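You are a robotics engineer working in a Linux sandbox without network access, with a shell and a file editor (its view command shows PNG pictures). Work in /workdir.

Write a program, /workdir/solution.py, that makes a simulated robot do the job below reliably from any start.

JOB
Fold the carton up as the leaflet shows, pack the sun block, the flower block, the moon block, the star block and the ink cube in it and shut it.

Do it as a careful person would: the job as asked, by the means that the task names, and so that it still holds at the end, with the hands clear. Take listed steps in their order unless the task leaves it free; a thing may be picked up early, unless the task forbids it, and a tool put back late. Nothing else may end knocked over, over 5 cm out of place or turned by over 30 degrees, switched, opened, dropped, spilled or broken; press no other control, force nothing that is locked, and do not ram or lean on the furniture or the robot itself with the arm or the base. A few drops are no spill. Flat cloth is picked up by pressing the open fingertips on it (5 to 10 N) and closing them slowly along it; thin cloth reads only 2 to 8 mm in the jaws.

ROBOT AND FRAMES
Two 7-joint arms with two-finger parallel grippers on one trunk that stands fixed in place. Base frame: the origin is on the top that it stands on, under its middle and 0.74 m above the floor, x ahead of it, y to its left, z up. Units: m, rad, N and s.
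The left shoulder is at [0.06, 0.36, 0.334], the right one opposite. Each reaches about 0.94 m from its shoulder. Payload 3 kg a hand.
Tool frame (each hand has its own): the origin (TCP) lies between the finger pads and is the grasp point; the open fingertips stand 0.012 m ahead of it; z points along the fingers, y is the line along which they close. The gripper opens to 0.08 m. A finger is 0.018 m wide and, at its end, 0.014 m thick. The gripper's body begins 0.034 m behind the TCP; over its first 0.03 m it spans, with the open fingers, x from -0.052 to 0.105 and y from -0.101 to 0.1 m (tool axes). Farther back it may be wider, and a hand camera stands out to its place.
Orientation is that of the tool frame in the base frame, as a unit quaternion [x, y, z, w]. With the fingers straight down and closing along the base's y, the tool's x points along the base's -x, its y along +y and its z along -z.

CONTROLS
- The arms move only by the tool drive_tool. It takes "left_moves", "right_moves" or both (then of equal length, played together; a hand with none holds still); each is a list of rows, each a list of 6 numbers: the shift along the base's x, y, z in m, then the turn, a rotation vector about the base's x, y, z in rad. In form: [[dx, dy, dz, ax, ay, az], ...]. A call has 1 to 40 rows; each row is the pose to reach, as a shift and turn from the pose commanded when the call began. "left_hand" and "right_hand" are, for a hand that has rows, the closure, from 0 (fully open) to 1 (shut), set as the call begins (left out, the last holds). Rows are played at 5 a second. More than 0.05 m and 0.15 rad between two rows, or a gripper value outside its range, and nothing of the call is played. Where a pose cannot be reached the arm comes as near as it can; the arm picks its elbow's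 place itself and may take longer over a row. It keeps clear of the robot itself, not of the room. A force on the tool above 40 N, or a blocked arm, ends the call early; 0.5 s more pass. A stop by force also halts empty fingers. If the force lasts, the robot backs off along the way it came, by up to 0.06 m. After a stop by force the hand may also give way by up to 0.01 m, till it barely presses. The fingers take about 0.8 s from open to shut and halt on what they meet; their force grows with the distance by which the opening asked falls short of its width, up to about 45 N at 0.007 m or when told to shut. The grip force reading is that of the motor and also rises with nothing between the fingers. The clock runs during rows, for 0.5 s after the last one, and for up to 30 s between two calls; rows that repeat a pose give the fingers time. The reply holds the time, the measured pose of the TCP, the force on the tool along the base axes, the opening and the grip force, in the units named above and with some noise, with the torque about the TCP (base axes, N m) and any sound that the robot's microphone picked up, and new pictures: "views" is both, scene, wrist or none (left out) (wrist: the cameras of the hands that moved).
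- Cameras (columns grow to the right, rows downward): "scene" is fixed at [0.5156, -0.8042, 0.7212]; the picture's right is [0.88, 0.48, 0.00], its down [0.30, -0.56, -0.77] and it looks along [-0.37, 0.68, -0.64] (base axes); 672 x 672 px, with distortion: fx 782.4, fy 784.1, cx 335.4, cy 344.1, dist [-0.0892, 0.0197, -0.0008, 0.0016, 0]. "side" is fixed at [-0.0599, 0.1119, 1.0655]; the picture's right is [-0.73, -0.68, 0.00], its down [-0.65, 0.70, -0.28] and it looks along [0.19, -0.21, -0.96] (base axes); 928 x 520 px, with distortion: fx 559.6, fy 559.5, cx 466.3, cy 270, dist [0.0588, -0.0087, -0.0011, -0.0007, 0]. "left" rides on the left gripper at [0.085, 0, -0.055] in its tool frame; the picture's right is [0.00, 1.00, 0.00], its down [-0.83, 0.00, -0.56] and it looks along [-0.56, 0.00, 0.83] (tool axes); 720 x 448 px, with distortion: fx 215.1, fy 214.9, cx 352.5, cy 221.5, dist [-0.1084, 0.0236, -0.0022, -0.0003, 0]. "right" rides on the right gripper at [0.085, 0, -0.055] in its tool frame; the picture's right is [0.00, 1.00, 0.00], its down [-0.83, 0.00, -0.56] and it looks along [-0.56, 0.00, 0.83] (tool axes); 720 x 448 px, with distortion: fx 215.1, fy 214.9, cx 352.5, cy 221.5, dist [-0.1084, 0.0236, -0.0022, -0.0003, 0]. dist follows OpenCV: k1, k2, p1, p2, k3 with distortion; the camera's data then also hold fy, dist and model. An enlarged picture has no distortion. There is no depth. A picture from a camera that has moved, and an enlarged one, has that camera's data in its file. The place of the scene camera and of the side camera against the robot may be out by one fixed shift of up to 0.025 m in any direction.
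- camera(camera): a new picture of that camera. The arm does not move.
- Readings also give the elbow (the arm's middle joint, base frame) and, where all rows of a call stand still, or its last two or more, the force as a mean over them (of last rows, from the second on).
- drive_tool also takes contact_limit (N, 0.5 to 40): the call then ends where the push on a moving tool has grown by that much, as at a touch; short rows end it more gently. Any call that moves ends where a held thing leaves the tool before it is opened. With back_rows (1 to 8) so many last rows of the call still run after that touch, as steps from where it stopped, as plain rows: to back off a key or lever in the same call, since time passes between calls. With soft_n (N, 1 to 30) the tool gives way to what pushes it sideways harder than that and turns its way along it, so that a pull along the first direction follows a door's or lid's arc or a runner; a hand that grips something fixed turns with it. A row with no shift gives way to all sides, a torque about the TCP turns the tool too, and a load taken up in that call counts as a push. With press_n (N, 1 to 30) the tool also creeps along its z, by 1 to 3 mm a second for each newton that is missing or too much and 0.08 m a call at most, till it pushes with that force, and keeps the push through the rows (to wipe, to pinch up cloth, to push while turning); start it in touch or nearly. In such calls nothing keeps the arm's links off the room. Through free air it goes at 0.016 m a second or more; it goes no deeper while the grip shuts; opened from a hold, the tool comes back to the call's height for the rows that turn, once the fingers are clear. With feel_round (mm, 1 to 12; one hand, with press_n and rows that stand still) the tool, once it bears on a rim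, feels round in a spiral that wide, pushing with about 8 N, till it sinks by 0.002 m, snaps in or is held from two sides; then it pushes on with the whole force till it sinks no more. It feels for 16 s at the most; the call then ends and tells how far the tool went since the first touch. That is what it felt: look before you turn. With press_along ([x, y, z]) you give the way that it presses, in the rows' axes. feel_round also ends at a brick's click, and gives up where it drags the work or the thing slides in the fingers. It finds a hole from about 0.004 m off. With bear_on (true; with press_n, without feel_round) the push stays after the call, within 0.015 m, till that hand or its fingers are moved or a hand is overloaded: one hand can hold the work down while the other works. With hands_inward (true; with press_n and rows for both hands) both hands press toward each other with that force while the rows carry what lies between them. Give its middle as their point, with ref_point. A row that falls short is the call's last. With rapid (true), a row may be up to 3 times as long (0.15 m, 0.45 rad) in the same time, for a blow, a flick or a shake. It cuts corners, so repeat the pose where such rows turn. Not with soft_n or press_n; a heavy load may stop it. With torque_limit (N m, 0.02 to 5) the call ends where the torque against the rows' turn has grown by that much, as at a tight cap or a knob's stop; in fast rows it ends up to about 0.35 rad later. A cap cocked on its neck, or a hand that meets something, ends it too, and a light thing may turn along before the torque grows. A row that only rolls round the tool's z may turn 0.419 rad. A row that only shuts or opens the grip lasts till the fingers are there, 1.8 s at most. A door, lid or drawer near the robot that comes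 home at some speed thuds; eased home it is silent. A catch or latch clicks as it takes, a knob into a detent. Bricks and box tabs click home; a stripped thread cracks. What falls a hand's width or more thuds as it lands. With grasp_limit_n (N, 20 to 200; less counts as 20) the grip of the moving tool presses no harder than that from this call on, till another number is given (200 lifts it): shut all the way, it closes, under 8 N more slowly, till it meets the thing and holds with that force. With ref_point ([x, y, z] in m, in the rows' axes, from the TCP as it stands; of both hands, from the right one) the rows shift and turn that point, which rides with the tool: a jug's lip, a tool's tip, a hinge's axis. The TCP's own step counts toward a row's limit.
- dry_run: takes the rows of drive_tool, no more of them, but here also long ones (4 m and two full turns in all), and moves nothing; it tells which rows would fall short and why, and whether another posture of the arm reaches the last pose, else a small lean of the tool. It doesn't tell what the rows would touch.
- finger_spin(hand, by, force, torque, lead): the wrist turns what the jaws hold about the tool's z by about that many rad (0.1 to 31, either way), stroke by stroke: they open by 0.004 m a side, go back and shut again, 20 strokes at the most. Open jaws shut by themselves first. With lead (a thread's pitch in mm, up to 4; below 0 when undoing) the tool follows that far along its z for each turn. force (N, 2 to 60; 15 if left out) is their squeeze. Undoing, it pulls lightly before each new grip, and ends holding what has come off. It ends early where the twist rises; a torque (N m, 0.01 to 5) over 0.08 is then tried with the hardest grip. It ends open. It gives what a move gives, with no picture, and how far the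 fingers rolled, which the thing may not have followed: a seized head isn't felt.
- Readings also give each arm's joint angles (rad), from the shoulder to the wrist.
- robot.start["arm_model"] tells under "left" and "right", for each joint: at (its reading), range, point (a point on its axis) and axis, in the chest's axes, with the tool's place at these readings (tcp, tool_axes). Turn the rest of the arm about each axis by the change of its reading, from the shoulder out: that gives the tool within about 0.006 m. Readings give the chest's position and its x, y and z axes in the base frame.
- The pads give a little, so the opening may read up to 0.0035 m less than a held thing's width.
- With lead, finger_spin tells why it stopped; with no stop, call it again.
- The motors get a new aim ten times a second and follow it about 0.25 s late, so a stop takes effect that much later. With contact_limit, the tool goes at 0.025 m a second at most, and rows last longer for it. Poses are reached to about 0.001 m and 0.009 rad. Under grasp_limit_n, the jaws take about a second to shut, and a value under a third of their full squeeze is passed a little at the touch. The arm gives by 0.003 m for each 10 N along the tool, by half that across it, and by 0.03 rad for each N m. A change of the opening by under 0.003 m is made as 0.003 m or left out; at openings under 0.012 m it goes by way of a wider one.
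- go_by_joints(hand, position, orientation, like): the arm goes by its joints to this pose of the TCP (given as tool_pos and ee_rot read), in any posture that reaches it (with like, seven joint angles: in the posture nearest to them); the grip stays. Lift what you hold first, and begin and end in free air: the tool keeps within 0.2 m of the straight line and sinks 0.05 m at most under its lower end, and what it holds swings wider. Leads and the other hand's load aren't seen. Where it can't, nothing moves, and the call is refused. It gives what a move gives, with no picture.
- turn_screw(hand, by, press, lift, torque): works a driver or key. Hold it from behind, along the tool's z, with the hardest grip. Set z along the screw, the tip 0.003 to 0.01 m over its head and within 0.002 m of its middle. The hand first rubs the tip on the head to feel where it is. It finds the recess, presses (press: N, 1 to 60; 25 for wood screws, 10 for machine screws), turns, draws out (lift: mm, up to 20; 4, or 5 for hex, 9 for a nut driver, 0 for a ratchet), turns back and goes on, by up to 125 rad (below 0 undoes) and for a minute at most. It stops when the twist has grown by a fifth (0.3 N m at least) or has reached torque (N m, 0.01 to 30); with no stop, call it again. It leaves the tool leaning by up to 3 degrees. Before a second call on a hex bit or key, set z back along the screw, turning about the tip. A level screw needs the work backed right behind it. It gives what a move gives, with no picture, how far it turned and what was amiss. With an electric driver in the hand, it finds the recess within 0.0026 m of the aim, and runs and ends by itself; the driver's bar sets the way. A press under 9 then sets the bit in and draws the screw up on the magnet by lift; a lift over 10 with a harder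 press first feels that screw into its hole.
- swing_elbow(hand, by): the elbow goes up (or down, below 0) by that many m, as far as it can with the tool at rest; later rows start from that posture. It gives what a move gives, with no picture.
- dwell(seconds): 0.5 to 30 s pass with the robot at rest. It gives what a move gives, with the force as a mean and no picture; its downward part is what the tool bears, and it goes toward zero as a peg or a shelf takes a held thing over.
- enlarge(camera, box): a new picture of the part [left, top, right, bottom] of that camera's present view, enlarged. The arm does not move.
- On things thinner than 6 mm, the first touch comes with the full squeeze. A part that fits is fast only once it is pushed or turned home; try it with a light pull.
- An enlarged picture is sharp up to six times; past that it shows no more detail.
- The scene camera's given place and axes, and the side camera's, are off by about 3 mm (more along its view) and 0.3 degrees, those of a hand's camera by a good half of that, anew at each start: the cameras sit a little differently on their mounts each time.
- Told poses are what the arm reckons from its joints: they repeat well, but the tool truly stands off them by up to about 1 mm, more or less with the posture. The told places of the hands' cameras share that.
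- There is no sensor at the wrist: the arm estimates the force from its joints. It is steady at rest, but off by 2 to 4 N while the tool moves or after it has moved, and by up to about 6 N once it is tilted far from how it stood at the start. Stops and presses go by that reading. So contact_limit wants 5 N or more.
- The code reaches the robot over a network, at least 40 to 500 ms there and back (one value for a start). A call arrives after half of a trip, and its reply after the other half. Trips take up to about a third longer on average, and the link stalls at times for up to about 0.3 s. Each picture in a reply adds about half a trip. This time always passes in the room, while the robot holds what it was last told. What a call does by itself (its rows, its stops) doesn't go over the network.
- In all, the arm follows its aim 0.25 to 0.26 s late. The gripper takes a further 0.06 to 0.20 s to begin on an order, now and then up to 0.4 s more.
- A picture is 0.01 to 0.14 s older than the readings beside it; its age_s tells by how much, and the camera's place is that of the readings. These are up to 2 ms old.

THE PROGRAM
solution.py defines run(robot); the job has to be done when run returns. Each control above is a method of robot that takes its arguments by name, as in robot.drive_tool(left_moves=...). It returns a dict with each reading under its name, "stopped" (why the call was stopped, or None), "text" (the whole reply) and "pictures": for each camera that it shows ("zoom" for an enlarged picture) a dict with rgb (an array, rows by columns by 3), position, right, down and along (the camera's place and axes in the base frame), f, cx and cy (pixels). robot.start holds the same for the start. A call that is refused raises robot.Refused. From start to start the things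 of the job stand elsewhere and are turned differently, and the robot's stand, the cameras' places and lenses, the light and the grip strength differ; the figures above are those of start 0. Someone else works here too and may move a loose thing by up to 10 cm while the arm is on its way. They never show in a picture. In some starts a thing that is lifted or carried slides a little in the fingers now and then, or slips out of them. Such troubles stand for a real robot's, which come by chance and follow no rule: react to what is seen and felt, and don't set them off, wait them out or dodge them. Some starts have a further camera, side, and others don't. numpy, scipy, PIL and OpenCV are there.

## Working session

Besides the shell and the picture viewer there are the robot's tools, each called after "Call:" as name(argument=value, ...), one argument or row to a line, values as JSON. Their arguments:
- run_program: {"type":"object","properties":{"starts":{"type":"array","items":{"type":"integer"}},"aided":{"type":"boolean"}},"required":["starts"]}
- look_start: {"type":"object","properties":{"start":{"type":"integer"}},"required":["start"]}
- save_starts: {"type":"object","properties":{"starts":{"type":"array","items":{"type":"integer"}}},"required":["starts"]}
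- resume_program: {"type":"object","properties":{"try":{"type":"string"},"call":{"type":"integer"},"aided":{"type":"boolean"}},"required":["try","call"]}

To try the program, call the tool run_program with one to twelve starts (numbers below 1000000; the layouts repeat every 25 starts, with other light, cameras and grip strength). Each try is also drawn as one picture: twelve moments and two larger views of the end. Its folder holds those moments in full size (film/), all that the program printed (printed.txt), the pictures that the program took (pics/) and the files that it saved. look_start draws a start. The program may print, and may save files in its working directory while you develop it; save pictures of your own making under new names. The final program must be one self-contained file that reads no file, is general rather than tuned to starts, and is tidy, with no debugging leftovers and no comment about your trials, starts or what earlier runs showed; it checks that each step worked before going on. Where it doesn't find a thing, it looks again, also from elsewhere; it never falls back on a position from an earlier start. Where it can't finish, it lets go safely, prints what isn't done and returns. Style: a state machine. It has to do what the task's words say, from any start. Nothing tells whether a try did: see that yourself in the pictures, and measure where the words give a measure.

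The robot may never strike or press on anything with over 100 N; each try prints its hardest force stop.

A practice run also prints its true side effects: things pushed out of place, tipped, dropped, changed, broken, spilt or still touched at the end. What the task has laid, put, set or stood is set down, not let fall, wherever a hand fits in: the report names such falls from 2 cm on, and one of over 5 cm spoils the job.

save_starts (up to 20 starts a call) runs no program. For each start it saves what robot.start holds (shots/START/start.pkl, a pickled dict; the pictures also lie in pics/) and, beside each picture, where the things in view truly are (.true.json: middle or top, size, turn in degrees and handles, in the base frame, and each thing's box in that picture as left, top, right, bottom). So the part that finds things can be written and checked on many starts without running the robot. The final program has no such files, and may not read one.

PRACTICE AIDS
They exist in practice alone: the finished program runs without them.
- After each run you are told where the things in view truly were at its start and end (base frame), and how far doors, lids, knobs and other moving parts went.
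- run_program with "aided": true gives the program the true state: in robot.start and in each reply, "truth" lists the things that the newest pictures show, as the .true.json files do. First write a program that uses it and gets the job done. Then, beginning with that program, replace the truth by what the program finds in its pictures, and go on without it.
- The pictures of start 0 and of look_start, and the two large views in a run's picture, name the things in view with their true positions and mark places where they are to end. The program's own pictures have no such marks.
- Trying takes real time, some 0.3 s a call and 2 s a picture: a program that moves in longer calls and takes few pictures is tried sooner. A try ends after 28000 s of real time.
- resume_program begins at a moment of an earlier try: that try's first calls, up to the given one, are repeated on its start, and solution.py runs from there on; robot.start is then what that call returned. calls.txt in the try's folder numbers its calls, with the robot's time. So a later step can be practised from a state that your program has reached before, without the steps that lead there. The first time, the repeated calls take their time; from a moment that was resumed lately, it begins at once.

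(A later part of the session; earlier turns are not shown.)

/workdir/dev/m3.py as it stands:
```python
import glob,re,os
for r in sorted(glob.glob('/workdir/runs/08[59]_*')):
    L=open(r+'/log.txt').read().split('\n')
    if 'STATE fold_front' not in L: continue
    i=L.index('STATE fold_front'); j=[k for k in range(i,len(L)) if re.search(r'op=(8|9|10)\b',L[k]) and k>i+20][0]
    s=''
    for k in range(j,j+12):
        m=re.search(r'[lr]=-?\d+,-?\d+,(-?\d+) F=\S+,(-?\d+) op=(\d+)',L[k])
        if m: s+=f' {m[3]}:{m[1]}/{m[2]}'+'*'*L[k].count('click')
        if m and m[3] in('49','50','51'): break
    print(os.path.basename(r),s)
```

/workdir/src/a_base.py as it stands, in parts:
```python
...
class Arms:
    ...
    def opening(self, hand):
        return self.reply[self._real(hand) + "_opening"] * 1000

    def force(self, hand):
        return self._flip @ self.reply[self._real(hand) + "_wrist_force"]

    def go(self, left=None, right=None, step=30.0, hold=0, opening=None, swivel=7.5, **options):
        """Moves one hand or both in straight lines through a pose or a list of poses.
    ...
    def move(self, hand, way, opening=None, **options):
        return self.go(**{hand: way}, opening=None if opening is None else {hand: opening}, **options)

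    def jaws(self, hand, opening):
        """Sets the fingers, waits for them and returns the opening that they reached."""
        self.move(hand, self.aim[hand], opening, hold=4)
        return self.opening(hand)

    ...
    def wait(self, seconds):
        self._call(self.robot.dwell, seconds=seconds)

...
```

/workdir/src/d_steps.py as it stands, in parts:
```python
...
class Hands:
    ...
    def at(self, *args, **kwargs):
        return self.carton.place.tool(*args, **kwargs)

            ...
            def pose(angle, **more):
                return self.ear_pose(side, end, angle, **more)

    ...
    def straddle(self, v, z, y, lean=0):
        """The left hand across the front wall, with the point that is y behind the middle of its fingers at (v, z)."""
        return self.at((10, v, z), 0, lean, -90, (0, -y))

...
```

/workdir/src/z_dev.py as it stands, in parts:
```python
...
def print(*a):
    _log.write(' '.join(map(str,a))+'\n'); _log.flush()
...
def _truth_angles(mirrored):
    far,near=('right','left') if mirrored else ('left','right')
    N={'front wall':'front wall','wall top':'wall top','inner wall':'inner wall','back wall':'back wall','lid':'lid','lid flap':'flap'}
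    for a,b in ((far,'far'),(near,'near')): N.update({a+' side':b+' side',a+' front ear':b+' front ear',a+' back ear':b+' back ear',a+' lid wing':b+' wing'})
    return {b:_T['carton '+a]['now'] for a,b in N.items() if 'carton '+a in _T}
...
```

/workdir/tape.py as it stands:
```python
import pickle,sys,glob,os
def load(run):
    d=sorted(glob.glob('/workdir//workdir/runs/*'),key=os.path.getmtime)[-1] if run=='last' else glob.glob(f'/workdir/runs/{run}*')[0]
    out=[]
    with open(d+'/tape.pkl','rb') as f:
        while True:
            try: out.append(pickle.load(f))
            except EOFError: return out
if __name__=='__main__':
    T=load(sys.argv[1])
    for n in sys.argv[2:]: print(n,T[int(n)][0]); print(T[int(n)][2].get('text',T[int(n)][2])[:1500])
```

```bash
cd /workdir; ./lg 089_start324 160 185 | head -40; cp dev/x1.py dev/x1_front.py
cat > dev/x1.py <<'F'
def pk(arms,t=''):
    for n in ('wall top','inner wall','front wall'): _T['carton '+n]['now']=np.nan
    for c in ('scene','right','left'):
        arms.robot.camera(camera=c); A=_truth_angles(arms.mirrored)
        if np.isfinite(A['wall top']+A['inner wall']+A['front wall']): break
    print('  PK',t,*(f'{A[k]:.0f}' for k in ('front wall','wall top','inner wall','near side','far side')),'F',arms.force('left'),'op',round(arms.opening('left')),'z',round(arms.pose('left').position[2],1),arms.clicks)
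def experiment(job):
    arms,self=job.arms,job.hands
    pk(arms,'start')
    arms.move("left", self.straddle(-74.4, 12, -4.5), 0, hold=4); pk(arms,'shut')
    arms.jaws("left", 13); pk(arms,13)
    for z in (1.5,-1,-3,-4.5,-6):
        arms.go(left=self.straddle(-70, z, 0), step=1.5, hold=2); pk(arms,z)
        if arms.clicks>=2: break
        arms.wait(3); pk(arms,'wait')
        if arms.clicks>=2: break
    arms.move("left", self.straddle(-69, 14, 0), 50, hold=3); pk(arms,'open')
F
./mx 089_start324 168 dev/x1.py
```

```text
/workdir/runs/089_start324
#160 drive r=252,-48,94 F=-2,-1,0 op=46
#161 drive r=252,37,68 F=-2,-2,2 op=46
#162 drive r=252,62,40 F=-1,-2,3 op=46
#163 drive l=344,164,44 F=-0,-1,-1 op=32
#164 drive l=387,209,103 F=0,-0,-3 op=32
#165 drive r=252,59,39 F=-1,-2,0 op=36
#166 drive r=252,56,36 F=-1,0,4 op=26
#167 drive r=253,52,31 F=-1,-1,3 op=21
#168 drive r=252,55,25 F=-1,-3,2 op=29
#169 drive r=252,45,25 F=-0,-2,-1 op=9
#170 drive r=252,45,25 F=0,-2,-0 op=14
#171 drive r=253,46,21 F=-4,-5,17 op=14
#172 drive r=252,55,24 F=-1,-2,-1 op=28
#173 drive r=252,45,25 F=-2,0,-0 op=9
#174 drive r=252,45,25 F=-2,-0,-0 op=14
#175 drive r=253,46,21 F=-4,-6,17 op=14
#176 drive r=252,55,24 F=-0,-2,-2 op=27
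#177 drive r=252,45,25 F=-0,-1,-1 op=9
#178 drive r=252,45,25 F=-1,-1,-1 op=14
#179 drive r=253,46,21 F=-1,-4,17 op=14
#180 drive r=252,55,25 F=-1,-4,-1 op=26
#181 drive r=252,45,25 F=0,-1,-0 op=9
#182 drive r=252,45,26 F=1,-2,-0 op=14
#183 drive r=253,46,21 F=-1,-5,17 op=14
#184 drive r=252,55,24 F=0,-2,-1 op=28
#185 drive r=252,45,25 F=-0,-1,-1 op=9
ok
```

Call:
resume_program(
  try="089_start324",
  call=168,
  aided=true,
)

```text
start 324: the program ran to its end; ended at 483 s after 27 calls; force stops 0; side effects: order tray was pushed out of place; gift box front is still touched; gift box inner is still touched; picture: runs/094_start324/film.png
truly, at the start (base frame, m): carton middle [0.169, 0.13, 0.002], turned 15.0 degrees; sun block middle [0.24, -0.138, 0.014], turned 96.0 degrees; carton inside top [0.169, 0.132, 0.003], turned 15.0 degrees; flower block middle [0.179, -0.144, 0.014], turned 96.0 degrees; moon block middle [0.058, -0.155, 0.014], turned 96.0 degrees; star block middle [-0.003, -0.161, 0.014], turned 96.0 degrees; ink cube middle [0.119, -0.15, 0.014], turned 96.0 degrees; desk fan vanes middle [0.65, -0.733, 0.325], turned to 0.0 degrees (shut 0.0, open 180.0); carton right front ear middle [0.297, 0.064, 0.002], turned to -0.0 degrees (shut 90.0, open 0.0); carton right side middle [0.272, 0.158, 0.002], turned to 0.0 degrees (shut 90.0, open 0.0); desk fan speed dial middle [0.65, -0.705, 0.107], turned to 0.0 degrees (shut 0.0, open 120.0)
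truly, at the end (base frame, m): carton middle [0.262, 0.113, 0.002], turned 0.0 degrees; sun block middle [0.314, -0.212, 0.014], turned 90.0 degrees; carton inside top [0.262, 0.114, 0.004], turned 0.0 degrees; flower block middle [0.253, -0.212, 0.014], turned 90.0 degrees; moon block middle [0.131, -0.211, 0.014], turned 90.0 degrees; star block middle [0.07, -0.211, 0.014], turned 90.0 degrees; ink cube middle [0.192, -0.212, 0.014], turned 90.0 degrees; carton front wall middle [0.262, 0.028, 0.024], turned to 57.9 degrees (shut 90.0, open 0.0); carton inner wall middle [0.262, 0.04, 0.056], turned to 70.2 degrees (shut 90.0, open 0.0); carton wall top middle [0.262, 0.016, 0.048], turned to 40.7 degrees (shut 90.0, open 0.0); carton left front ear middle [0.206, 0.044, 0.031], turned to 87.7 degrees (shut 90.0, open 0.0); carton left side middle [0.177, 0.113, 0.027], turned to 82.6 degrees (shut 90.0, open 0.0); carton right back ear middle [0.319, 0.184, 0.029], turned to 83.1 degrees (shut 90.0, open 0.0); carton right side middle [0.346, 0.113, 0.027], turned to 83.1 degrees (shut 90.0, open 0.0); carton right lid wing middle [0.357, 0.303, 0.002], turned to -0.0 degrees (shut 90.0, open 0.0); carton left back ear middle [0.204, 0.182, 0.03], turned to 89.2 degrees (shut 90.0, open 0.0)
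truly, parts that move: desk fan vanes turns from 0 (shut) to 180 (open) degrees: 0 at the start, 0 to 0 on the way, 0 at the end; carton right front ear turns from 90 (shut) to 0 (open) degrees: -0 at the start, -0 to -0 on the way, -0 at the end; carton right side turns from 90 (shut) to 0 (open) degrees: 0 at the start, 0 to 88.3 on the way, 83.1 at the end; desk fan speed dial turns from 0 (shut) to 120 (open) degrees: 0 at the start, 0 to 0 on the way, 0 at the end; carton inner wall turns from 90 (shut) to 0 (open) degrees: 103.3 at the start, 70.2 to 121.4 on the way, 70.2 at the end; carton front wall turns from 90 (shut) to 0 (open) degrees: 88.8 at the start, 57.9 to 90.6 on the way, 57.9 at the end; carton wall top turns from 90 (shut) to 0 (open) degrees: 51 at the start, 40.7 to 71.9 on the way, 40.7 at the end; carton left front ear turns from 90 (shut) to 0 (open) degrees: 89.5 at the start, 87.7 to 90 on the way, 87.7 at the end
```

```bash
cd /workdir; grep -h "PK\|Trouble\|STOP" runs/094*/log.txt | tail -20
```

```text
#27 drive r=250,67,18 F=-0,-2,1 op=80 STOP stopped in row 15 (right hand): the force on the tool changed by as much as was asked; the commanded pose now lies on th
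  PK start 89 51 103 87 87 F [-1.2  2.9  2.3] op 29 z 24.7 0
  PK shut 91 58 121 88 88 F [-1.3  1.8 -1.3] op 9 z 25.2 0
  PK 13 90 52 120 88 88 F [-1.4  1.6 -0.4] op 14 z 25.0 0
  PK 1.5 90 56 116 88 88 F [-0.8  5.3 17.2] op 14 z 20.9 0
  PK wait 90 57 116 88 88 F [-0.5  4.8 17.2] op 14 z 20.8 0
  PK -1 90 61 112 88 88 F [-2.   4.6 22.2] op 15 z 20.4 0
  PK wait 89 71 102 88 88 F [-1.6  4.5 21. ] op 15 z 19.5 0
  PK -3 89 72 102 88 88 F [-2.4  5.5 25.4] op 15 z 19.4 0
  PK wait 89 72 102 88 88 F [-1.8  4.6 24.4] op 15 z 19.4 0
  PK -4.5 89 72 101 88 88 F [-0.5  6.8 31.7] op 15 z 19.5 0
  PK wait 89 72 101 88 88 F [-0.1  5.7 30.4] op 15 z 19.5 0
  PK -6 89 72 101 88 88 F [-1.3  4.7 32.5] op 15 z 19.5 0
  PK wait 89 72 101 88 88 F [-1.2  4.5 32.3] op 15 z 19.5 0
  PK open 58 41 70 83 83 F [-0.9  0.9 -1.3] op 50 z 27.1 0
```

```bash
cd /workdir; python3 - <<'F'
s=open('dev/x1.py').read()
s=s[:s.index('def experiment')]+'''def experiment(job):
    arms,self=job.arms,job.hands
    arms.move("left", self.straddle(-74.4, 12, -4.5), 0, hold=4)
    arms.jaws("left", 13)
    arms.go(left=self.straddle(-70, -3, 0), step=1.5, hold=6); pk(arms,'press')
    arms.move("left", self.straddle(-70, -3, 0), 0, hold=6); pk(arms,'shut')
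    if arms.clicks<2:
        arms.move("left", self.straddle(-70, -6, 0), 0, step=1.5, hold=6); pk(arms,'harder')
    arms.move("left", self.straddle(-69, 14, 0), 50, hold=3); pk(arms,'open')
'''
open('dev/x1.py','w').write(s)
F
./mx 089_start324 168 dev/x1.py
```

```text
ok
```

Call:
resume_program(
  try="089_start324",
  call=168,
  aided=true,
)

```text
start 324: the program ran to its end; ended at 461 s after 10 calls; force stops 0; side effects: order tray was pushed out of place; gift box front is still touched; gift box inner is still touched; picture: runs/095_start324/film.png
truly, at the start (base frame, m): carton middle [0.169, 0.13, 0.002], turned 15.0 degrees; sun block middle [0.24, -0.138, 0.014], turned 96.0 degrees; carton inside top [0.169, 0.132, 0.003], turned 15.0 degrees; flower block middle [0.179, -0.144, 0.014], turned 96.0 degrees; moon block middle [0.058, -0.155, 0.014], turned 96.0 degrees; star block middle [-0.003, -0.161, 0.014], turned 96.0 degrees; ink cube middle [0.119, -0.15, 0.014], turned 96.0 degrees; desk fan vanes middle [0.65, -0.733, 0.325], turned to 0.0 degrees (shut 0.0, open 180.0); carton right front ear middle [0.297, 0.064, 0.002], turned to -0.0 degrees (shut 90.0, open 0.0); carton right side middle [0.272, 0.158, 0.002], turned to 0.0 degrees (shut 90.0, open 0.0); desk fan speed dial middle [0.65, -0.705, 0.107], turned to 0.0 degrees (shut 0.0, open 120.0)
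truly, at the end (base frame, m): carton middle [0.262, 0.111, 0.002], turned 0.0 degrees; sun block middle [0.314, -0.212, 0.014], turned 90.0 degrees; carton inside top [0.262, 0.113, 0.004], turned 0.0 degrees; flower block middle [0.253, -0.212, 0.014], turned 90.0 degrees; moon block middle [0.131, -0.211, 0.014], turned 90.0 degrees; star block middle [0.07, -0.211, 0.014], turned 90.0 degrees; ink cube middle [0.192, -0.212, 0.014], turned 90.0 degrees; carton front wall middle [0.262, 0.027, 0.024], turned to 59.3 degrees (shut 90.0, open 0.0); carton inner wall middle [0.262, 0.04, 0.056], turned to 71.0 degrees (shut 90.0, open 0.0); carton wall top middle [0.262, 0.016, 0.049], turned to 39.7 degrees (shut 90.0, open 0.0); carton left front ear middle [0.206, 0.043, 0.031], turned to 87.7 degrees (shut 90.0, open 0.0); carton left side middle [0.178, 0.112, 0.027], turned to 82.7 degrees (shut 90.0, open 0.0); carton right back ear middle [0.32, 0.183, 0.029], turned to 83.1 degrees (shut 90.0, open 0.0); carton right side middle [0.347, 0.111, 0.027], turned to 83.2 degrees (shut 90.0, open 0.0); carton right lid wing middle [0.359, 0.301, 0.002], turned to -0.0 degrees (shut 90.0, open 0.0); carton left back ear middle [0.205, 0.181, 0.029], turned to 89.2 degrees (shut 90.0, open 0.0)
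truly, parts that move: desk fan vanes turns from 0 (shut) to 180 (open) degrees: 0 at the start, 0 to 0 on the way, 0 at the end; carton right front ear turns from 90 (shut) to 0 (open) degrees: -0 at the start, -0 to -0 on the way, -0 at the end; carton right side turns from 90 (shut) to 0 (open) degrees: 0 at the start, 0 to 88.3 on the way, 83.2 at the end; desk fan speed dial turns from 0 (shut) to 120 (open) degrees: 0 at the start, 0 to 0 on the way, 0 at the end; carton inner wall turns from 90 (shut) to 0 (open) degrees: 103.3 at the start, 71 to 121.3 on the way, 71 at the end; carton front wall turns from 90 (shut) to 0 (open) degrees: 88.8 at the start, 59.3 to 90.6 on the way, 59.3 at the end; carton wall top turns from 90 (shut) to 0 (open) degrees: 51 at the start, 39.7 to 71.1 on the way, 39.7 at the end; carton left front ear turns from 90 (shut) to 0 (open) degrees: 89.5 at the start, 87.7 to 90 on the way, 87.7 at the end
```

```bash
cd /workdir; sed -n '/live from/,$p' runs/095*/log.txt | grep -v camer | tail -20
```

```text
=== live from here
#168 drive r=252,55,25 F=-1,-3,2 op=29
#169 drive r=252,45,25 F=-1,-3,-2 op=9
#170 drive r=252,45,26 F=-1,-2,-1 op=14
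#171 drive r=253,46,20 F=-2,-9,25 op=15
  PK press 89 71 103 88 88 F [-2.4  8.6 25.1] op 15 z 19.5 0
#173 drive r=253,46,20 F=-2,-8,25 op=14
  PK shut 89 71 104 88 88 F [-2.5  8.5 25. ] op 14 z 19.5 0
#175 drive r=253,46,20 F=-6,-10,35 op=13
  PK harder 90 70 104 88 88 F [-5.9 10.1 35. ] op 13 z 19.7 0
#177 drive r=252,46,27 F=0,-3,-2 op=50
  PK open 59 40 71 83 83 F [ 0.2  2.7 -2.5] op 50 z 26.9 0
```

```bash
cd /workdir; ls v | head -50; ls runs/089_start324/pics | head -40; cat tm.py | head -30; ls start0 start0/pics
```

```text
leaf.png
m.png
rect.png
scenes.png
sides.png
000_left.json
000_left.png
000_right.json
000_right.png
000_scene.json
000_scene.png
000_side.json
000_side.png
002_left.json
002_left.png
003_right.json
003_right.png
007_zoom.json
007_zoom.png
008_zoom.json
008_zoom.png
014_zoom.json
014_zoom.png
026_zoom.json
026_zoom.png
030_zoom.json
030_zoom.png
040_zoom.json
040_zoom.png
050_zoom.json
050_zoom.png
051_zoom.json
051_zoom.png
094_zoom.json
094_zoom.png
095_zoom.json
095_zoom.png
108_zoom.json
108_zoom.png
136_zoom.json
136_zoom.png
149_zoom.json
149_zoom.png
177_zoom.json
177_zoom.png
"tm.py RUN COLS W call,call,... [camera]: montage of a tape's pictures -> v/m.png"
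import sys,cv2,numpy as np
from tape import load
def montage(ims,cols,W,path='/workdir/v/m.png'):
    H=max(int(W*i.shape[0]/i.shape[1]) for _,i in ims); out=np.zeros((H*((len(ims)+cols-1)//cols),W*cols,3),'u1')
    for k,(t,im) in enumerate(ims):
        im=cv2.resize(im,(W,int(W*im.shape[0]/im.shape[1])),interpolation=cv2.INTER_AREA); cv2.putText(im,str(t),(4,16),0,0.5,(255,255,0),1)
        out[k//cols*H:k//cols*H+im.shape[0],k%cols*W:k%cols*W+W]=im
    cv2.imwrite(path,out[...,::-1])
if __name__=='__main__':
    T=load(sys.argv[1]); ims=[]
    for n in sys.argv[4].split(','):
        P=T[int(n)][2]['pictures']; c=P[sys.argv[5]] if len(sys.argv)>5 else list(P.values())[0]; ims.append((n,cv2.imdecode(np.frombuffer(c['rgb'],'u1'),1))); print(n,ims[-1][1].shape,round(c['f']),end='; ')
    montage(ims,int(sys.argv[2]),int(sys.argv[3]))
start0:
pics

start0/pics:
000_left.json
000_left.png
000_right.json
000_right.png
000_scene.json
000_scene.png
000_side.json
000_side.png
```

```bash
cd /workdir; python3 tm.py 089_start324 2 700 136,149; echo; ls runs/095*/ runs/095*/film runs/095*/pics
```

```text
runs/095_start324/:
calls.txt
film
film.png
log.txt
pics
printed.txt
solution.py
tape.pkl

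runs/095_start324/film:
00_436s.png
01_436s.png
02_454s.png
03_454s.png
04_457s.png
05_457s.png
06_459s.png
07_459s.png
08_461s.png
09_461s.png
10_461s.png
11_461s.png

runs/095_start324/pics:
212_scene.json
212_scene.png
214_scene.json
214_scene.png
216_scene.json
216_scene.png
218_scene.json
218_scene.pngTraceback (most recent call last):
  File "/workdir/tm.py", line 13, in <module>
    P=T[int(n)][2]['pictures']; c=P[sys.argv[5]] if len(sys.argv)>5 else list(P.values())[0]; ims.append((n,cv2.imdecode(np.frombuffer(c['rgb'],'u1'),1))); print(n,ims[-1][1].shape,round(c['f']),end='; ')
                                                                         ~~~~~~~~~~~~~~~~^^^
IndexError: list index out of range
```

```bash
cd /workdir; python3 - <<'F'
import cv2,numpy as np
a=cv2.imread('runs/089_start324/pics/051_zoom.png'); b=cv2.imread('runs/089_start324/pics/177_zoom.png')
print(a.shape,b.shape)
cv2.imwrite('v/m.png',b)
F
```

```text
(450, 720, 3) (450, 720, 3)
```

View /workdir/v/m.png

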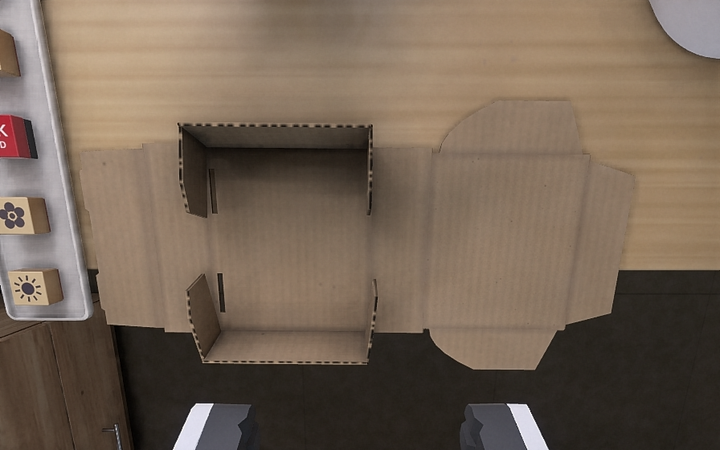

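```bash
cd /workdir; python3 dev/m3.py | cut -c1-150
```

```text
085_start204  9:26/3 13:26/0 13:19/11** 50:27/-0
085_start218  9:24/-1 13:25/-1 13:19/11** 50:27/0
085_start228  9:26/5 13:25/0 13:19/11** 50:27/-1
085_start232  9:26/4 13:26/-0 13:19/10** 50:27/-0
085_start239  9:26/3 13:25/0 13:19/11** 50:27/0
085_start240  9:26/4 13:25/-1 13:19/11** 50:27/-1
085_start241  10:25/1 13:25/0 13:20/14 28:24/0 9:25/1 13:25/1 13:20/13 28:24/-0 9:25/1 13:25/1 13:19/12** 50:26/0
085_start242  10:26/1 13:25/-0 13:19/11** 50:27/2
085_start244  9:24/3 13:23/1 13:18/13** 50:25/-0
085_start245  9:25/6 13:24/1 13:18/14** 50:26/-2
085_start246  9:25/-1 13:25/0 13:19/13** 50:26/1
085_start247  9:24/1 13:24/1 13:19/11** 50:27/-1
089_start251  9:25/0 13:25/0 13:18/11** 50:27/0
089_start254  9:27/8 13:27/1 13:20/14 28:24/0 9:25/0 14:26/1 14:20/16 28:24/0 9:26/1 13:26/1 12:20/17 28:24/-1
089_start257  9:25/-1 13:25/-1 13:19/11** 50:28/-2
089_start264  9:26/4 13:26/0 13:19/13** 50:27/-0
089_start271  9:26/3 13:25/-1 13:19/10** 50:27/-2
089_start274  9:26/6 13:25/1 13:18/12** 50:27/3
089_start301  9:26/3 13:25/-0 13:18/11** 50:27/-1
089_start324  9:25/-1 14:25/-0 14:21/17 28:24/-1 9:25/-0 14:25/-0 14:21/17 27:24/-2 9:25/-1 14:25/-1 14:21/17 26:25/-1
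089_start326  9:27/6 15:27/0 15:20/14 28:24/0 9:25/-0 13:25/0 14:19/12** 50:27/1
089_start349  9:25/-0 14:26/1 14:20/15 28:25/1 9:25/1 12:25/1 12:21/18 27:25/1 9:25/1 12:26/0 12:21/18 28:25/2
```

```bash
cd /workdir; python3 - <<'F'
s=open('dev/x1.py').read()
s=s[:s.index('def experiment')]+'''def experiment(job):
    arms,self=job.arms,job.hands
    arms.move("left", self.straddle(-74.4, 11, -11), 22, hold=3); pk(arms,22)
    for z in (1,-3,-6):
        arms.go(left=self.straddle(-74.4, z, -11), step=1.5, hold=4); pk(arms,z)
    arms.wait(4); pk(arms,'wait')
    arms.go(left=self.straddle(-74.4, 11, -11), step=3, hold=2); pk(arms,'up')
    arms.move("left", self.straddle(-74.4, 12, -4.5), 0, hold=4); pk(arms,'shut')
    arms.jaws("left", 13); pk(arms,13)
    arms.go(left=self.straddle(-70, 1.5, 0), step=1.5, hold=2); pk(arms,'press')
    arms.move("left", self.straddle(-69, 14, 0), 50, hold=3); pk(arms,'open')
'''
open('dev/x1.py','w').write(s)
F
./mx 089_start324 168 dev/x1.py
```

```text
ok
```

Call:
resume_program(
  try="089_start324",
  call=168,
  aided=true,
)

```text
start 324: the program ran to its end; ended at 476 s after 21 calls; force stops 0; side effects: order tray was pushed out of place; picture: runs/096_start324/film.png
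truly, at the start (base frame, m): carton middle [0.169, 0.13, 0.002], turned 15.0 degrees; sun block middle [0.24, -0.138, 0.014], turned 96.0 degrees; carton inside top [0.169, 0.132, 0.003], turned 15.0 degrees; flower block middle [0.179, -0.144, 0.014], turned 96.0 degrees; moon block middle [0.058, -0.155, 0.014], turned 96.0 degrees; star block middle [-0.003, -0.161, 0.014], turned 96.0 degrees; ink cube middle [0.119, -0.15, 0.014], turned 96.0 degrees; desk fan vanes middle [0.65, -0.733, 0.325], turned to 0.0 degrees (shut 0.0, open 180.0); carton right front ear middle [0.297, 0.064, 0.002], turned to -0.0 degrees (shut 90.0, open 0.0); carton right side middle [0.272, 0.158, 0.002], turned to 0.0 degrees (shut 90.0, open 0.0); desk fan speed dial middle [0.65, -0.705, 0.107], turned to 0.0 degrees (shut 0.0, open 120.0)
truly, at the end (base frame, m): carton middle [0.261, 0.112, 0.002], turned 0.0 degrees; sun block middle [0.314, -0.212, 0.014], turned 90.0 degrees; carton inside top [0.261, 0.114, 0.003], turned 0.0 degrees; flower block middle [0.253, -0.212, 0.014], turned 90.0 degrees; moon block middle [0.131, -0.211, 0.014], turned 90.0 degrees; star block middle [0.07, -0.211, 0.014], turned 90.0 degrees; ink cube middle [0.192, -0.212, 0.014], turned 90.0 degrees; carton inner wall middle [0.261, 0.049, 0.029], turned to 105.5 degrees (shut 90.0, open 0.0); carton front wall middle [0.261, 0.041, 0.026], turned to 89.5 degrees (shut 90.0, open 0.0); carton wall top middle [0.261, 0.044, 0.052], turned to 70.0 degrees (shut 90.0, open 0.0); carton left front ear middle [0.208, 0.044, 0.027], turned to 89.8 degrees (shut 90.0, open 0.0); carton left side middle [0.178, 0.112, 0.026], turned to 88.2 degrees (shut 90.0, open 0.0); carton right back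 ear middle [0.315, 0.184, 0.027], turned to 83.0 degrees (shut 90.0, open 0.0); carton right side middle [0.343, 0.113, 0.026], turned to 88.2 degrees (shut 90.0, open 0.0); carton right lid wing middle [0.356, 0.303, 0.002], turned to -0.0 degrees (shut 90.0, open 0.0); carton left back ear middle [0.206, 0.181, 0.027], turned to 89.1 degrees (shut 90.0, open 0.0)
truly, parts that move: desk fan vanes turns from 0 (shut) to 180 (open) degrees: 0 at the start, 0 to 0 on the way, 0 at the end; carton right front ear turns from 90 (shut) to 0 (open) degrees: -0 at the start, -0 to -0 on the way, -0 at the end; carton right side turns from 90 (shut) to 0 (open) degrees: 0 at the start, 0 to 89.1 on the way, 88.2 at the end; desk fan speed dial turns from 0 (shut) to 120 (open) degrees: 0 at the start, 0 to 0 on the way, 0 at the end; carton inner wall turns from 90 (shut) to 0 (open) degrees: 103.3 at the start, 73.8 to 111.3 on the way, 105.5 at the end; carton front wall turns from 90 (shut) to 0 (open) degrees: 88.8 at the start, 87.6 to 89.9 on the way, 89.5 at the end; carton wall top turns from 90 (shut) to 0 (open) degrees: 51 at the start, 51 to 88.8 on the way, 70 at the end; carton left front ear turns from 90 (shut) to 0 (open) degrees: 89.5 at the start, 89.4 to 90.2 on the way, 89.8 at the end
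```

```bash
cd /workdir; sed -n '/live from/,$p' runs/096*/log.txt | grep "PK\|STOP\|heard" | tail -20
```

```text
  PK 22 89 51 111 87 87 F [-0.7  2.2 -0.5] op 22 z 24.4 0
  PK 1 90 57 106 87 87 F [-0.3  5.9 18.3] op 22 z 21.1 0
  PK -3 88 80 83 88 88 F [-2.4  4.5 23.4] op 24 z 18.7 0
  PK -6 89 88 74 89 89 F [-2.5  7.  28.6] op 24 z 17.8 0
  PK wait 89 89 74 89 89 F [-0.8  5.1 28. ] op 24 z 17.8 0
#179 drive r=252,52,24 F=-1,-2,-2 op=32 STOP stopped in row 7 (right hand): the held thing left the tool; the commanded pose is now the measured one
  PK up 89 70 95 88 88 F [-0.9  1.9 -2.1] op 20 z 24.4 0
  PK shut 90 73 107 88 88 F [-1.1  1.4 -0.2] op 9 z 25.1 0
  PK 13 90 70 105 88 88 F [-1.4  1.9  0. ] op 13 z 25.2 0
  PK press 90 70 106 88 88 F [-2.7  6.8 15.7] op 13 z 20.1 0
  PK open 90 70 106 88 88 F [-0.4  2.4 -2.1] op 50 z 26.9 0
```

```bash
cd /workdir; python3 - <<'F'
s=open('dev/x1.py').read()
s=s[:s.index('def experiment')]+'''def experiment(job):
    arms,self=job.arms,job.hands
    arms.move("left", self.straddle(-74.4, 11, -11), 22, hold=3)
    arms.go(left=self.straddle(-74.4, -6, -11), step=1.5, hold=4); pk(arms,-6)
    arms.wait(4)
    arms.go(left=self.straddle(-74.4, 11, -11), step=3, hold=2); pk(arms,'up')
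    arms.move("left", self.straddle(-74.4, 12, -4.5), 0, hold=4); pk(arms,'shut')
    arms.jaws("left", 13); pk(arms,13)
    for z in (1.5,-1,-3,-5,-7):
        arms.go(left=self.straddle(-70, z, 0), step=1.5, hold=4); pk(arms,z)
        if arms.clicks>=2: break
    if arms.clicks<2:
        arms.go(left=self.straddle(-70, 4, 0), step=1.5, hold=4); pk(arms,4)
        arms.move("left", self.straddle(-70, 4, 0), 0, hold=6); pk(arms,'shut')
        arms.go(left=self.straddle(-70, -5, 0), step=1.5, hold=4); pk(arms,-5)
    arms.move("left", self.straddle(-69, 14, 0), 50, hold=3); pk(arms,'open')
    arms.go(left=self.straddle(-69, 60, 0)); arms.go(left=self.at((10,30,30),-90,0))if 0 else None
    arms.robot.enlarge(camera='scene',box=[200,200,420,420])
'''
open('dev/x1.py','w').write(s)
F
./mx 089_start324 168 dev/x1.py
```

```text
ok
```

Call:
resume_program(
  try="089_start324",
  call=168,
  aided=true,
)

```text
start 324: the program ran to its end; ended at 472 s after 17 calls; force stops 0; side effects: order tray was pushed out of place; picture: runs/097_start324/film.png
truly, at the start (base frame, m): carton middle [0.169, 0.13, 0.002], turned 15.0 degrees; sun block middle [0.24, -0.138, 0.014], turned 96.0 degrees; carton inside top [0.169, 0.132, 0.003], turned 15.0 degrees; flower block middle [0.179, -0.144, 0.014], turned 96.0 degrees; moon block middle [0.058, -0.155, 0.014], turned 96.0 degrees; star block middle [-0.003, -0.161, 0.014], turned 96.0 degrees; ink cube middle [0.119, -0.15, 0.014], turned 96.0 degrees; desk fan vanes middle [0.65, -0.733, 0.325], turned to 0.0 degrees (shut 0.0, open 180.0); carton right front ear middle [0.297, 0.064, 0.002], turned to -0.0 degrees (shut 90.0, open 0.0); carton right side middle [0.272, 0.158, 0.002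], turned to 0.0 degrees (shut 90.0, open 0.0); desk fan speed dial middle [0.65, -0.705, 0.107], turned to 0.0 degrees (shut 0.0, open 120.0)
truly, at the end (base frame, m): carton middle [0.261, 0.112, 0.002], turned 0.0 degrees; sun block middle [0.314, -0.212, 0.014], turned 90.0 degrees; carton inside top [0.261, 0.114, 0.003], turned 0.0 degrees; flower block middle [0.253, -0.212, 0.014], turned 90.0 degrees; moon block middle [0.131, -0.211, 0.014], turned 90.0 degrees; star block middle [0.07, -0.211, 0.014], turned 90.0 degrees; ink cube middle [0.192, -0.212, 0.014], turned 90.0 degrees; carton wall top middle [0.261, 0.044, 0.051], turned to 81.1 degrees (shut 90.0, open 0.0); carton inner wall middle [0.261, 0.048, 0.027], turned to 98.0 degrees (shut 90.0, open 0.0); carton front wall middle [0.261, 0.04, 0.026], turned to 89.5 degrees (shut 90.0, open 0.0); carton left front ear middle [0.208, 0.044, 0.027], turned to 89.6 degrees (shut 90.0, open 0.0); carton right back ear middle [0.315, 0.184, 0.027], turned to 82.9 degrees (shut 90.0, open 0.0); carton left side middle [0.179, 0.112, 0.026], turned to 88.8 degrees (shut 90.0, open 0.0); carton right side middle [0.343, 0.112, 0.026], turned to 88.8 degrees (shut 90.0, open 0.0); carton right lid wing middle [0.356, 0.303, 0.002], turned to -0.0 degrees (shut 90.0, open 0.0); carton left back ear middle [0.206, 0.181, 0.027], turned to 89.1 degrees (shut 90.0, open 0.0)
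truly, parts that move: desk fan vanes turns from 0 (shut) to 180 (open) degrees: 0 at the start, 0 to 0 on the way, 0 at the end; carton right front ear turns from 90 (shut) to 0 (open) degrees: -0 at the start, -0 to -0 on the way, -0 at the end; carton right side turns from 90 (shut) to 0 (open) degrees: 0 at the start, 0 to 89.1 on the way, 88.8 at the end; desk fan speed dial turns from 0 (shut) to 120 (open) degrees: 0 at the start, 0 to 0 on the way, 0 at the end; carton inner wall turns from 90 (shut) to 0 (open) degrees: 103.3 at the start, 74 to 111.7 on the way, 98 at the end; carton front wall turns from 90 (shut) to 0 (open) degrees: 88.8 at the start, 88.3 to 89.9 on the way, 89.5 at the end; carton wall top turns from 90 (shut) to 0 (open) degrees: 51 at the start, 51 to 88.7 on the way, 81.1 at the end; carton left front ear turns from 90 (shut) to 0 (open) degrees: 89.5 at the start, 89.5 to 89.7 on the way, 89.6 at the end
```

```bash
cd /workdir; sed -n '/live from/,$p' runs/097*/log.txt | grep "PK\|STOP\|heard" | tail -20
```

```text
  PK -6 89 88 75 89 89 F [-4.7  9.6 29.1] op 24 z 17.8 0
#173 drive r=252,52,24 F=-0,-2,-1 op=26 STOP stopped in row 8 (right hand): the held thing left the tool; the commanded pose is now the measured one
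  PK up 88 70 93 88 88 F [-0.6  1.7 -1.5] op 22 z 24.1 0
  PK shut 90 72 108 88 88 F [-0.1  1.4 -1. ] op 9 z 24.8 0
  PK 13 90 72 106 88 88 F [-0.4  1.1 -1. ] op 13 z 24.8 0
#180 drive r=252,46,19 F=-0,-2,11 op=13 heard: click, click
  PK 1.5 90 81 98 89 89 F [-0.3  2.3 10.7] op 13 z 18.8 2
  PK open 90 81 98 89 89 F [-0.2  3.  -1.2] op 50 z 27.0 2
```

```bash
cd /workdir; python3 - <<'F'
s=open('dev/x1.py').read()
s=s[:s.index('def experiment')]+'''def experiment(job):
    arms,self=job.arms,job.hands
    for k in range(3):
        arms.move("left", self.straddle(-74.4, 11, -11), 22, hold=3)
        arms.go(left=self.straddle(-74.4, -6, -11), step=1.5, hold=4, contact_limit=36); pk(arms,-6)
        arms.wait(4)
        arms.go(left=self.straddle(-74.4, 3, -11), step=3, hold=2); pk(arms,'ease')
        arms.move("left", self.straddle(-74.4, 3, -4.5), 0, hold=5); pk(arms,'shut')
        arms.jaws("left", 13); pk(arms,13)
        arms.go(left=self.straddle(-70, 0, 0), step=1.5, hold=2); pk(arms,'press')
        if arms.clicks>=2: break
    arms.move("left", self.straddle(-69, 14, 0), 50, hold=3); pk(arms,'open')
'''
open('dev/x1.py','w').write(s)
F
./mx 089_start324 168 dev/x1.py
```

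```text
ok
```

Call:
resume_program(
  try="089_start324",
  call=168,
  aided=true,
)

```text
start 324: the program ran to its end; ended at 506 s after 39 calls; force stops 0; side effects: order tray was pushed out of place; picture: runs/098_start324/film.png
truly, at the start (base frame, m): carton middle [0.169, 0.13, 0.002], turned 15.0 degrees; sun block middle [0.24, -0.138, 0.014], turned 96.0 degrees; carton inside top [0.169, 0.132, 0.003], turned 15.0 degrees; flower block middle [0.179, -0.144, 0.014], turned 96.0 degrees; moon block middle [0.058, -0.155, 0.014], turned 96.0 degrees; star block middle [-0.003, -0.161, 0.014], turned 96.0 degrees; ink cube middle [0.119, -0.15, 0.014], turned 96.0 degrees; desk fan vanes middle [0.65, -0.733, 0.325], turned to 0.0 degrees (shut 0.0, open 180.0); carton right front ear middle [0.297, 0.064, 0.002], turned to -0.0 degrees (shut 90.0, open 0.0); carton right side middle [0.272, 0.158, 0.002], turned to 0.0 degrees (shut 90.0, open 0.0); desk fan speed dial middle [0.65, -0.705, 0.107], turned to 0.0 degrees (shut 0.0, open 120.0)
truly, at the end (base frame, m): carton middle [0.263, 0.113, 0.002], turned -1.0 degrees; sun block middle [0.314, -0.212, 0.014], turned 90.0 degrees; carton inside top [0.263, 0.115, 0.003], turned -1.0 degrees; flower block middle [0.253, -0.212, 0.014], turned 90.0 degrees; moon block middle [0.131, -0.211, 0.014], turned 90.0 degrees; star block middle [0.07, -0.211, 0.014], turned 90.0 degrees; ink cube middle [0.192, -0.212, 0.014], turned 90.0 degrees; carton inner wall middle [0.263, 0.049, 0.027], turned to 97.6 degrees (shut 90.0, open 0.0); carton front wall middle [0.262, 0.042, 0.026], turned to 89.5 degrees (shut 90.0, open 0.0); carton wall top middle [0.263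, 0.045, 0.051], turned to 81.5 degrees (shut 90.0, open 0.0); carton left front ear middle [0.21, 0.045, 0.027], turned to 89.6 degrees (shut 90.0, open 0.0); carton left side middle [0.181, 0.114, 0.026], turned to 88.8 degrees (shut 90.0, open 0.0); carton right back ear middle [0.318, 0.185, 0.027], turned to 82.9 degrees (shut 90.0, open 0.0); carton right side middle [0.345, 0.113, 0.026], turned to 88.8 degrees (shut 90.0, open 0.0); carton right lid wing middle [0.36, 0.303, 0.002], turned to -0.0 degrees (shut 90.0, open 0.0); carton left back ear middle [0.209, 0.183, 0.027], turned to 89.0 degrees (shut 90.0, open 0.0)
truly, parts that move: desk fan vanes turns from 0 (shut) to 180 (open) degrees: 0 at the start, 0 to 0 on the way, 0 at the end; carton right front ear turns from 90 (shut) to 0 (open) degrees: -0 at the start, -0 to -0 on the way, -0 at the end; carton right side turns from 90 (shut) to 0 (open) degrees: 0 at the start, 0 to 89 on the way, 88.8 at the end; desk fan speed dial turns from 0 (shut) to 120 (open) degrees: 0 at the start, 0 to 0 on the way, 0 at the end; carton inner wall turns from 90 (shut) to 0 (open) degrees: 103.3 at the start, 74.6 to 111.7 on the way, 97.6 at the end; carton front wall turns from 90 (shut) to 0 (open) degrees: 88.8 at the start, 88.6 to 90 on the way, 89.5 at the end; carton wall top turns from 90 (shut) to 0 (open) degrees: 51 at the start, 51 to 88.2 on the way, 81.5 at the end; carton left front ear turns from 90 (shut) to 0 (open) degrees: 89.5 at the start, 89.5 to 89.6 on the way, 89.6 at the end
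```

```bash
cd /workdir; sed -n '/live from/,$p' runs/098*/log.txt | grep "PK\|STOP\|heard" | tail -20
```

```text
  PK -6 89 88 75 89 89 F [-3.7  8.  30.4] op 24 z 17.8 0
  PK ease 89 88 75 89 89 F [0.4 1.6 5.7] op 24 z 18.0 0
  PK shut 89 85 79 89 89 F [-2.4 -2.   4.4] op 22 z 18.1 0
  PK 13 89 80 87 89 89 F [ 0.   0.5 -0.7] op 20 z 18.6 0
  PK press 89 79 88 89 89 F [ 0.1  0.7 10.1] op 20 z 18.7 0
#182 drive r=252,53,19 F=-2,-3,2 op=21 STOP stopped in row 14 (right hand): the force on the tool changed by as much as was asked; the commanded pose now lies on th
  PK -6 89 81 85 89 89 F [-2.   2.6  2. ] op 21 z 18.8 0
  PK ease 89 81 85 89 89 F [-1.2  2.1  8.4] op 21 z 18.8 0
  PK shut 89 78 91 89 89 F [-0.4 -1.7  8.1] op 18 z 19.2 0
#189 drive r=253,47,20 F=-0,-2,-1 op=13 STOP stopped in row 3 (right hand): the held thing left the tool; the commanded pose is now the measured one
  PK 13 90 70 108 88 88 F [-1.9  0.3  9.1] op 13 z 19.9 0
  PK press 90 70 108 88 88 F [-3.7  1.8 17.5] op 13 z 19.8 0
#195 drive r=252,52,20 F=-2,0,2 op=22 STOP stopped in row 12 (right hand): the force on the tool changed by as much as was asked; the commanded pose now lies on th
  PK -6 90 70 108 88 88 F [-2.4  0.   1.8] op 22 z 19.9 0
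  PK ease 90 70 107 88 88 F [-0.5  1.9 10.4] op 22 z 19.7 0
  PK shut 90 74 106 88 89 F [-1.1  1.2  9. ] op 9 z 19.6 0
  PK 13 90 74 104 88 88 F [-0.6  2.1  0.6] op 13 z 19.7 0
#204 drive r=252,47,19 F=-1,-1,16 op=13 heard: click, click
  PK press 90 81 98 89 89 F [-0.8  1.1 15.5] op 13 z 18.6 2
  PK open 90 82 98 89 89 F [-1.8  2.2 -1.5] op 50 z 26.4 2
```

```bash
cd /workdir; python3 - <<'F'
s=open('dev/x1.py').read()
s=s[:s.index('def experiment')]+'''def experiment(job):
    arms,self=job.arms,job.hands
    arms.move("left", self.straddle(-74.4, 11, -11), 22, hold=3)
    arms.go(left=self.straddle(-74.4, -5, -11), step=1.5, hold=4, contact_limit=36); pk(arms,-5)
    arms.wait(4)
    arms.go(left=self.straddle(-74.4, 11, -11), step=3, hold=2); pk(arms,'ease')
    arms.move("left", self.straddle(-74.4, 12, -4.5), 7, hold=5); pk(arms,'shut')
    for z in (7,4,1,-2,-4):
        arms.go(left=self.straddle(-74.4, z, -4.5), step=1.5, hold=2); pk(arms,z)
        if arms.clicks>=2: break
    arms.move("left", self.straddle(-69, 14, 0), 50, hold=3); pk(arms,'open')
'''
open('dev/x1.py','w').write(s)
F
./mx 089_start324 168 dev/x1.py
```

```text
ok
```

Call:
resume_program(
  try="089_start324",
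  call=168,
  aided=true,
)

```text
start 324: the program ran to its end; ended at 471 s after 17 calls; force stops 0; side effects: order tray was pushed out of place; picture: runs/099_start324/film.png
truly, at the start (base frame, m): carton middle [0.169, 0.13, 0.002], turned 15.0 degrees; sun block middle [0.24, -0.138, 0.014], turned 96.0 degrees; carton inside top [0.169, 0.132, 0.003], turned 15.0 degrees; flower block middle [0.179, -0.144, 0.014], turned 96.0 degrees; moon block middle [0.058, -0.155, 0.014], turned 96.0 degrees; star block middle [-0.003, -0.161, 0.014], turned 96.0 degrees; ink cube middle [0.119, -0.15, 0.014], turned 96.0 degrees; desk fan vanes middle [0.65, -0.733, 0.325], turned to 0.0 degrees (shut 0.0, open 180.0); carton right front ear middle [0.297, 0.064, 0.002], turned to -0.0 degrees (shut 90.0, open 0.0); carton right side middle [0.272, 0.158, 0.002], turned to 0.0 degrees (shut 90.0, open 0.0); desk fan speed dial middle [0.65, -0.705, 0.107], turned to 0.0 degrees (shut 0.0, open 120.0)
truly, at the end (base frame, m): carton middle [0.261, 0.114, 0.002], turned 0.0 degrees; sun block middle [0.314, -0.212, 0.014], turned 90.0 degrees; carton inside top [0.261, 0.116, 0.003], turned 0.0 degrees; flower block middle [0.253, -0.212, 0.014], turned 90.0 degrees; moon block middle [0.131, -0.211, 0.014], turned 90.0 degrees; star block middle [0.07, -0.211, 0.014], turned 90.0 degrees; ink cube middle [0.192, -0.212, 0.014], turned 90.0 degrees; carton front wall middle [0.261, 0.042, 0.026], turned to 89.4 degrees (shut 90.0, open 0.0); carton inner wall middle [0.261, 0.049, 0.027], turned to 94.2 degrees (shut 90.0, open 0.0); carton wall top middle [0.261, 0.045, 0.051], turned to 84.9 degrees (shut 90.0, open 0.0);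 carton left front ear middle [0.209, 0.046, 0.027], turned to 89.6 degrees (shut 90.0, open 0.0); carton left side middle [0.179, 0.114, 0.026], turned to 89.0 degrees (shut 90.0, open 0.0); carton right back ear middle [0.316, 0.185, 0.027], turned to 82.9 degrees (shut 90.0, open 0.0); carton right side middle [0.343, 0.114, 0.026], turned to 89.0 degrees (shut 90.0, open 0.0); carton right lid wing middle [0.357, 0.304, 0.002], turned to -0.0 degrees (shut 90.0, open 0.0); carton left back ear middle [0.207, 0.183, 0.027], turned to 89.0 degrees (shut 90.0, open 0.0)
truly, parts that move: desk fan vanes turns from 0 (shut) to 180 (open) degrees: 0 at the start, 0 to 0 on the way, 0 at the end; carton right front ear turns from 90 (shut) to 0 (open) degrees: -0 at the start, -0 to -0 on the way, -0 at the end; carton right side turns from 90 (shut) to 0 (open) degrees: 0 at the start, 0 to 89 on the way, 89 at the end; desk fan speed dial turns from 0 (shut) to 120 (open) degrees: 0 at the start, 0 to 0 on the way, 0 at the end; carton inner wall turns from 90 (shut) to 0 (open) degrees: 103.3 at the start, 74.3 to 111.3 on the way, 94.2 at the end; carton front wall turns from 90 (shut) to 0 (open) degrees: 88.8 at the start, 88.3 to 90 on the way, 89.4 at the end; carton wall top turns from 90 (shut) to 0 (open) degrees: 51 at the start, 51 to 88.4 on the way, 84.9 at the end; carton left front ear turns from 90 (shut) to 0 (open) degrees: 89.5 at the start, 89.5 to 89.6 on the way, 89.6 at the end
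```

```bash
cd /workdir; sed -n '/live from/,$p' runs/099*/log.txt | grep "PK\|STOP\|heard" | tail -20
```

```text
  PK -5 89 88 75 89 89 F [-3.6  7.9 25.7] op 24 z 17.8 0
#173 drive r=252,52,24 F=-0,-2,-1 op=26 STOP stopped in row 8 (right hand): the held thing left the tool; the commanded pose is now the measured one
  PK ease 89 70 93 88 88 F [-0.8  2.5 -2.6] op 22 z 24.4 0
  PK shut 90 70 110 88 88 F [-1.9  0.6 -1. ] op 9 z 25.5 0
  PK 7 90 70 110 88 88 F [-1.3  2.9  9.1] op 9 z 23.6 0
  PK 4 90 73 107 88 88 F [-2.5  5.7 16.9] op 9 z 23.4 0
#182 drive r=252,46,18 F=-2,-3,12 op=9 heard: click, click
  PK 1 90 86 95 89 89 F [-2.4  3.1 11.8] op 9 z 18.1 2
  PK open 89 85 94 89 89 F [-0.3  2.3 -1.9] op 49 z 27.1 2
```

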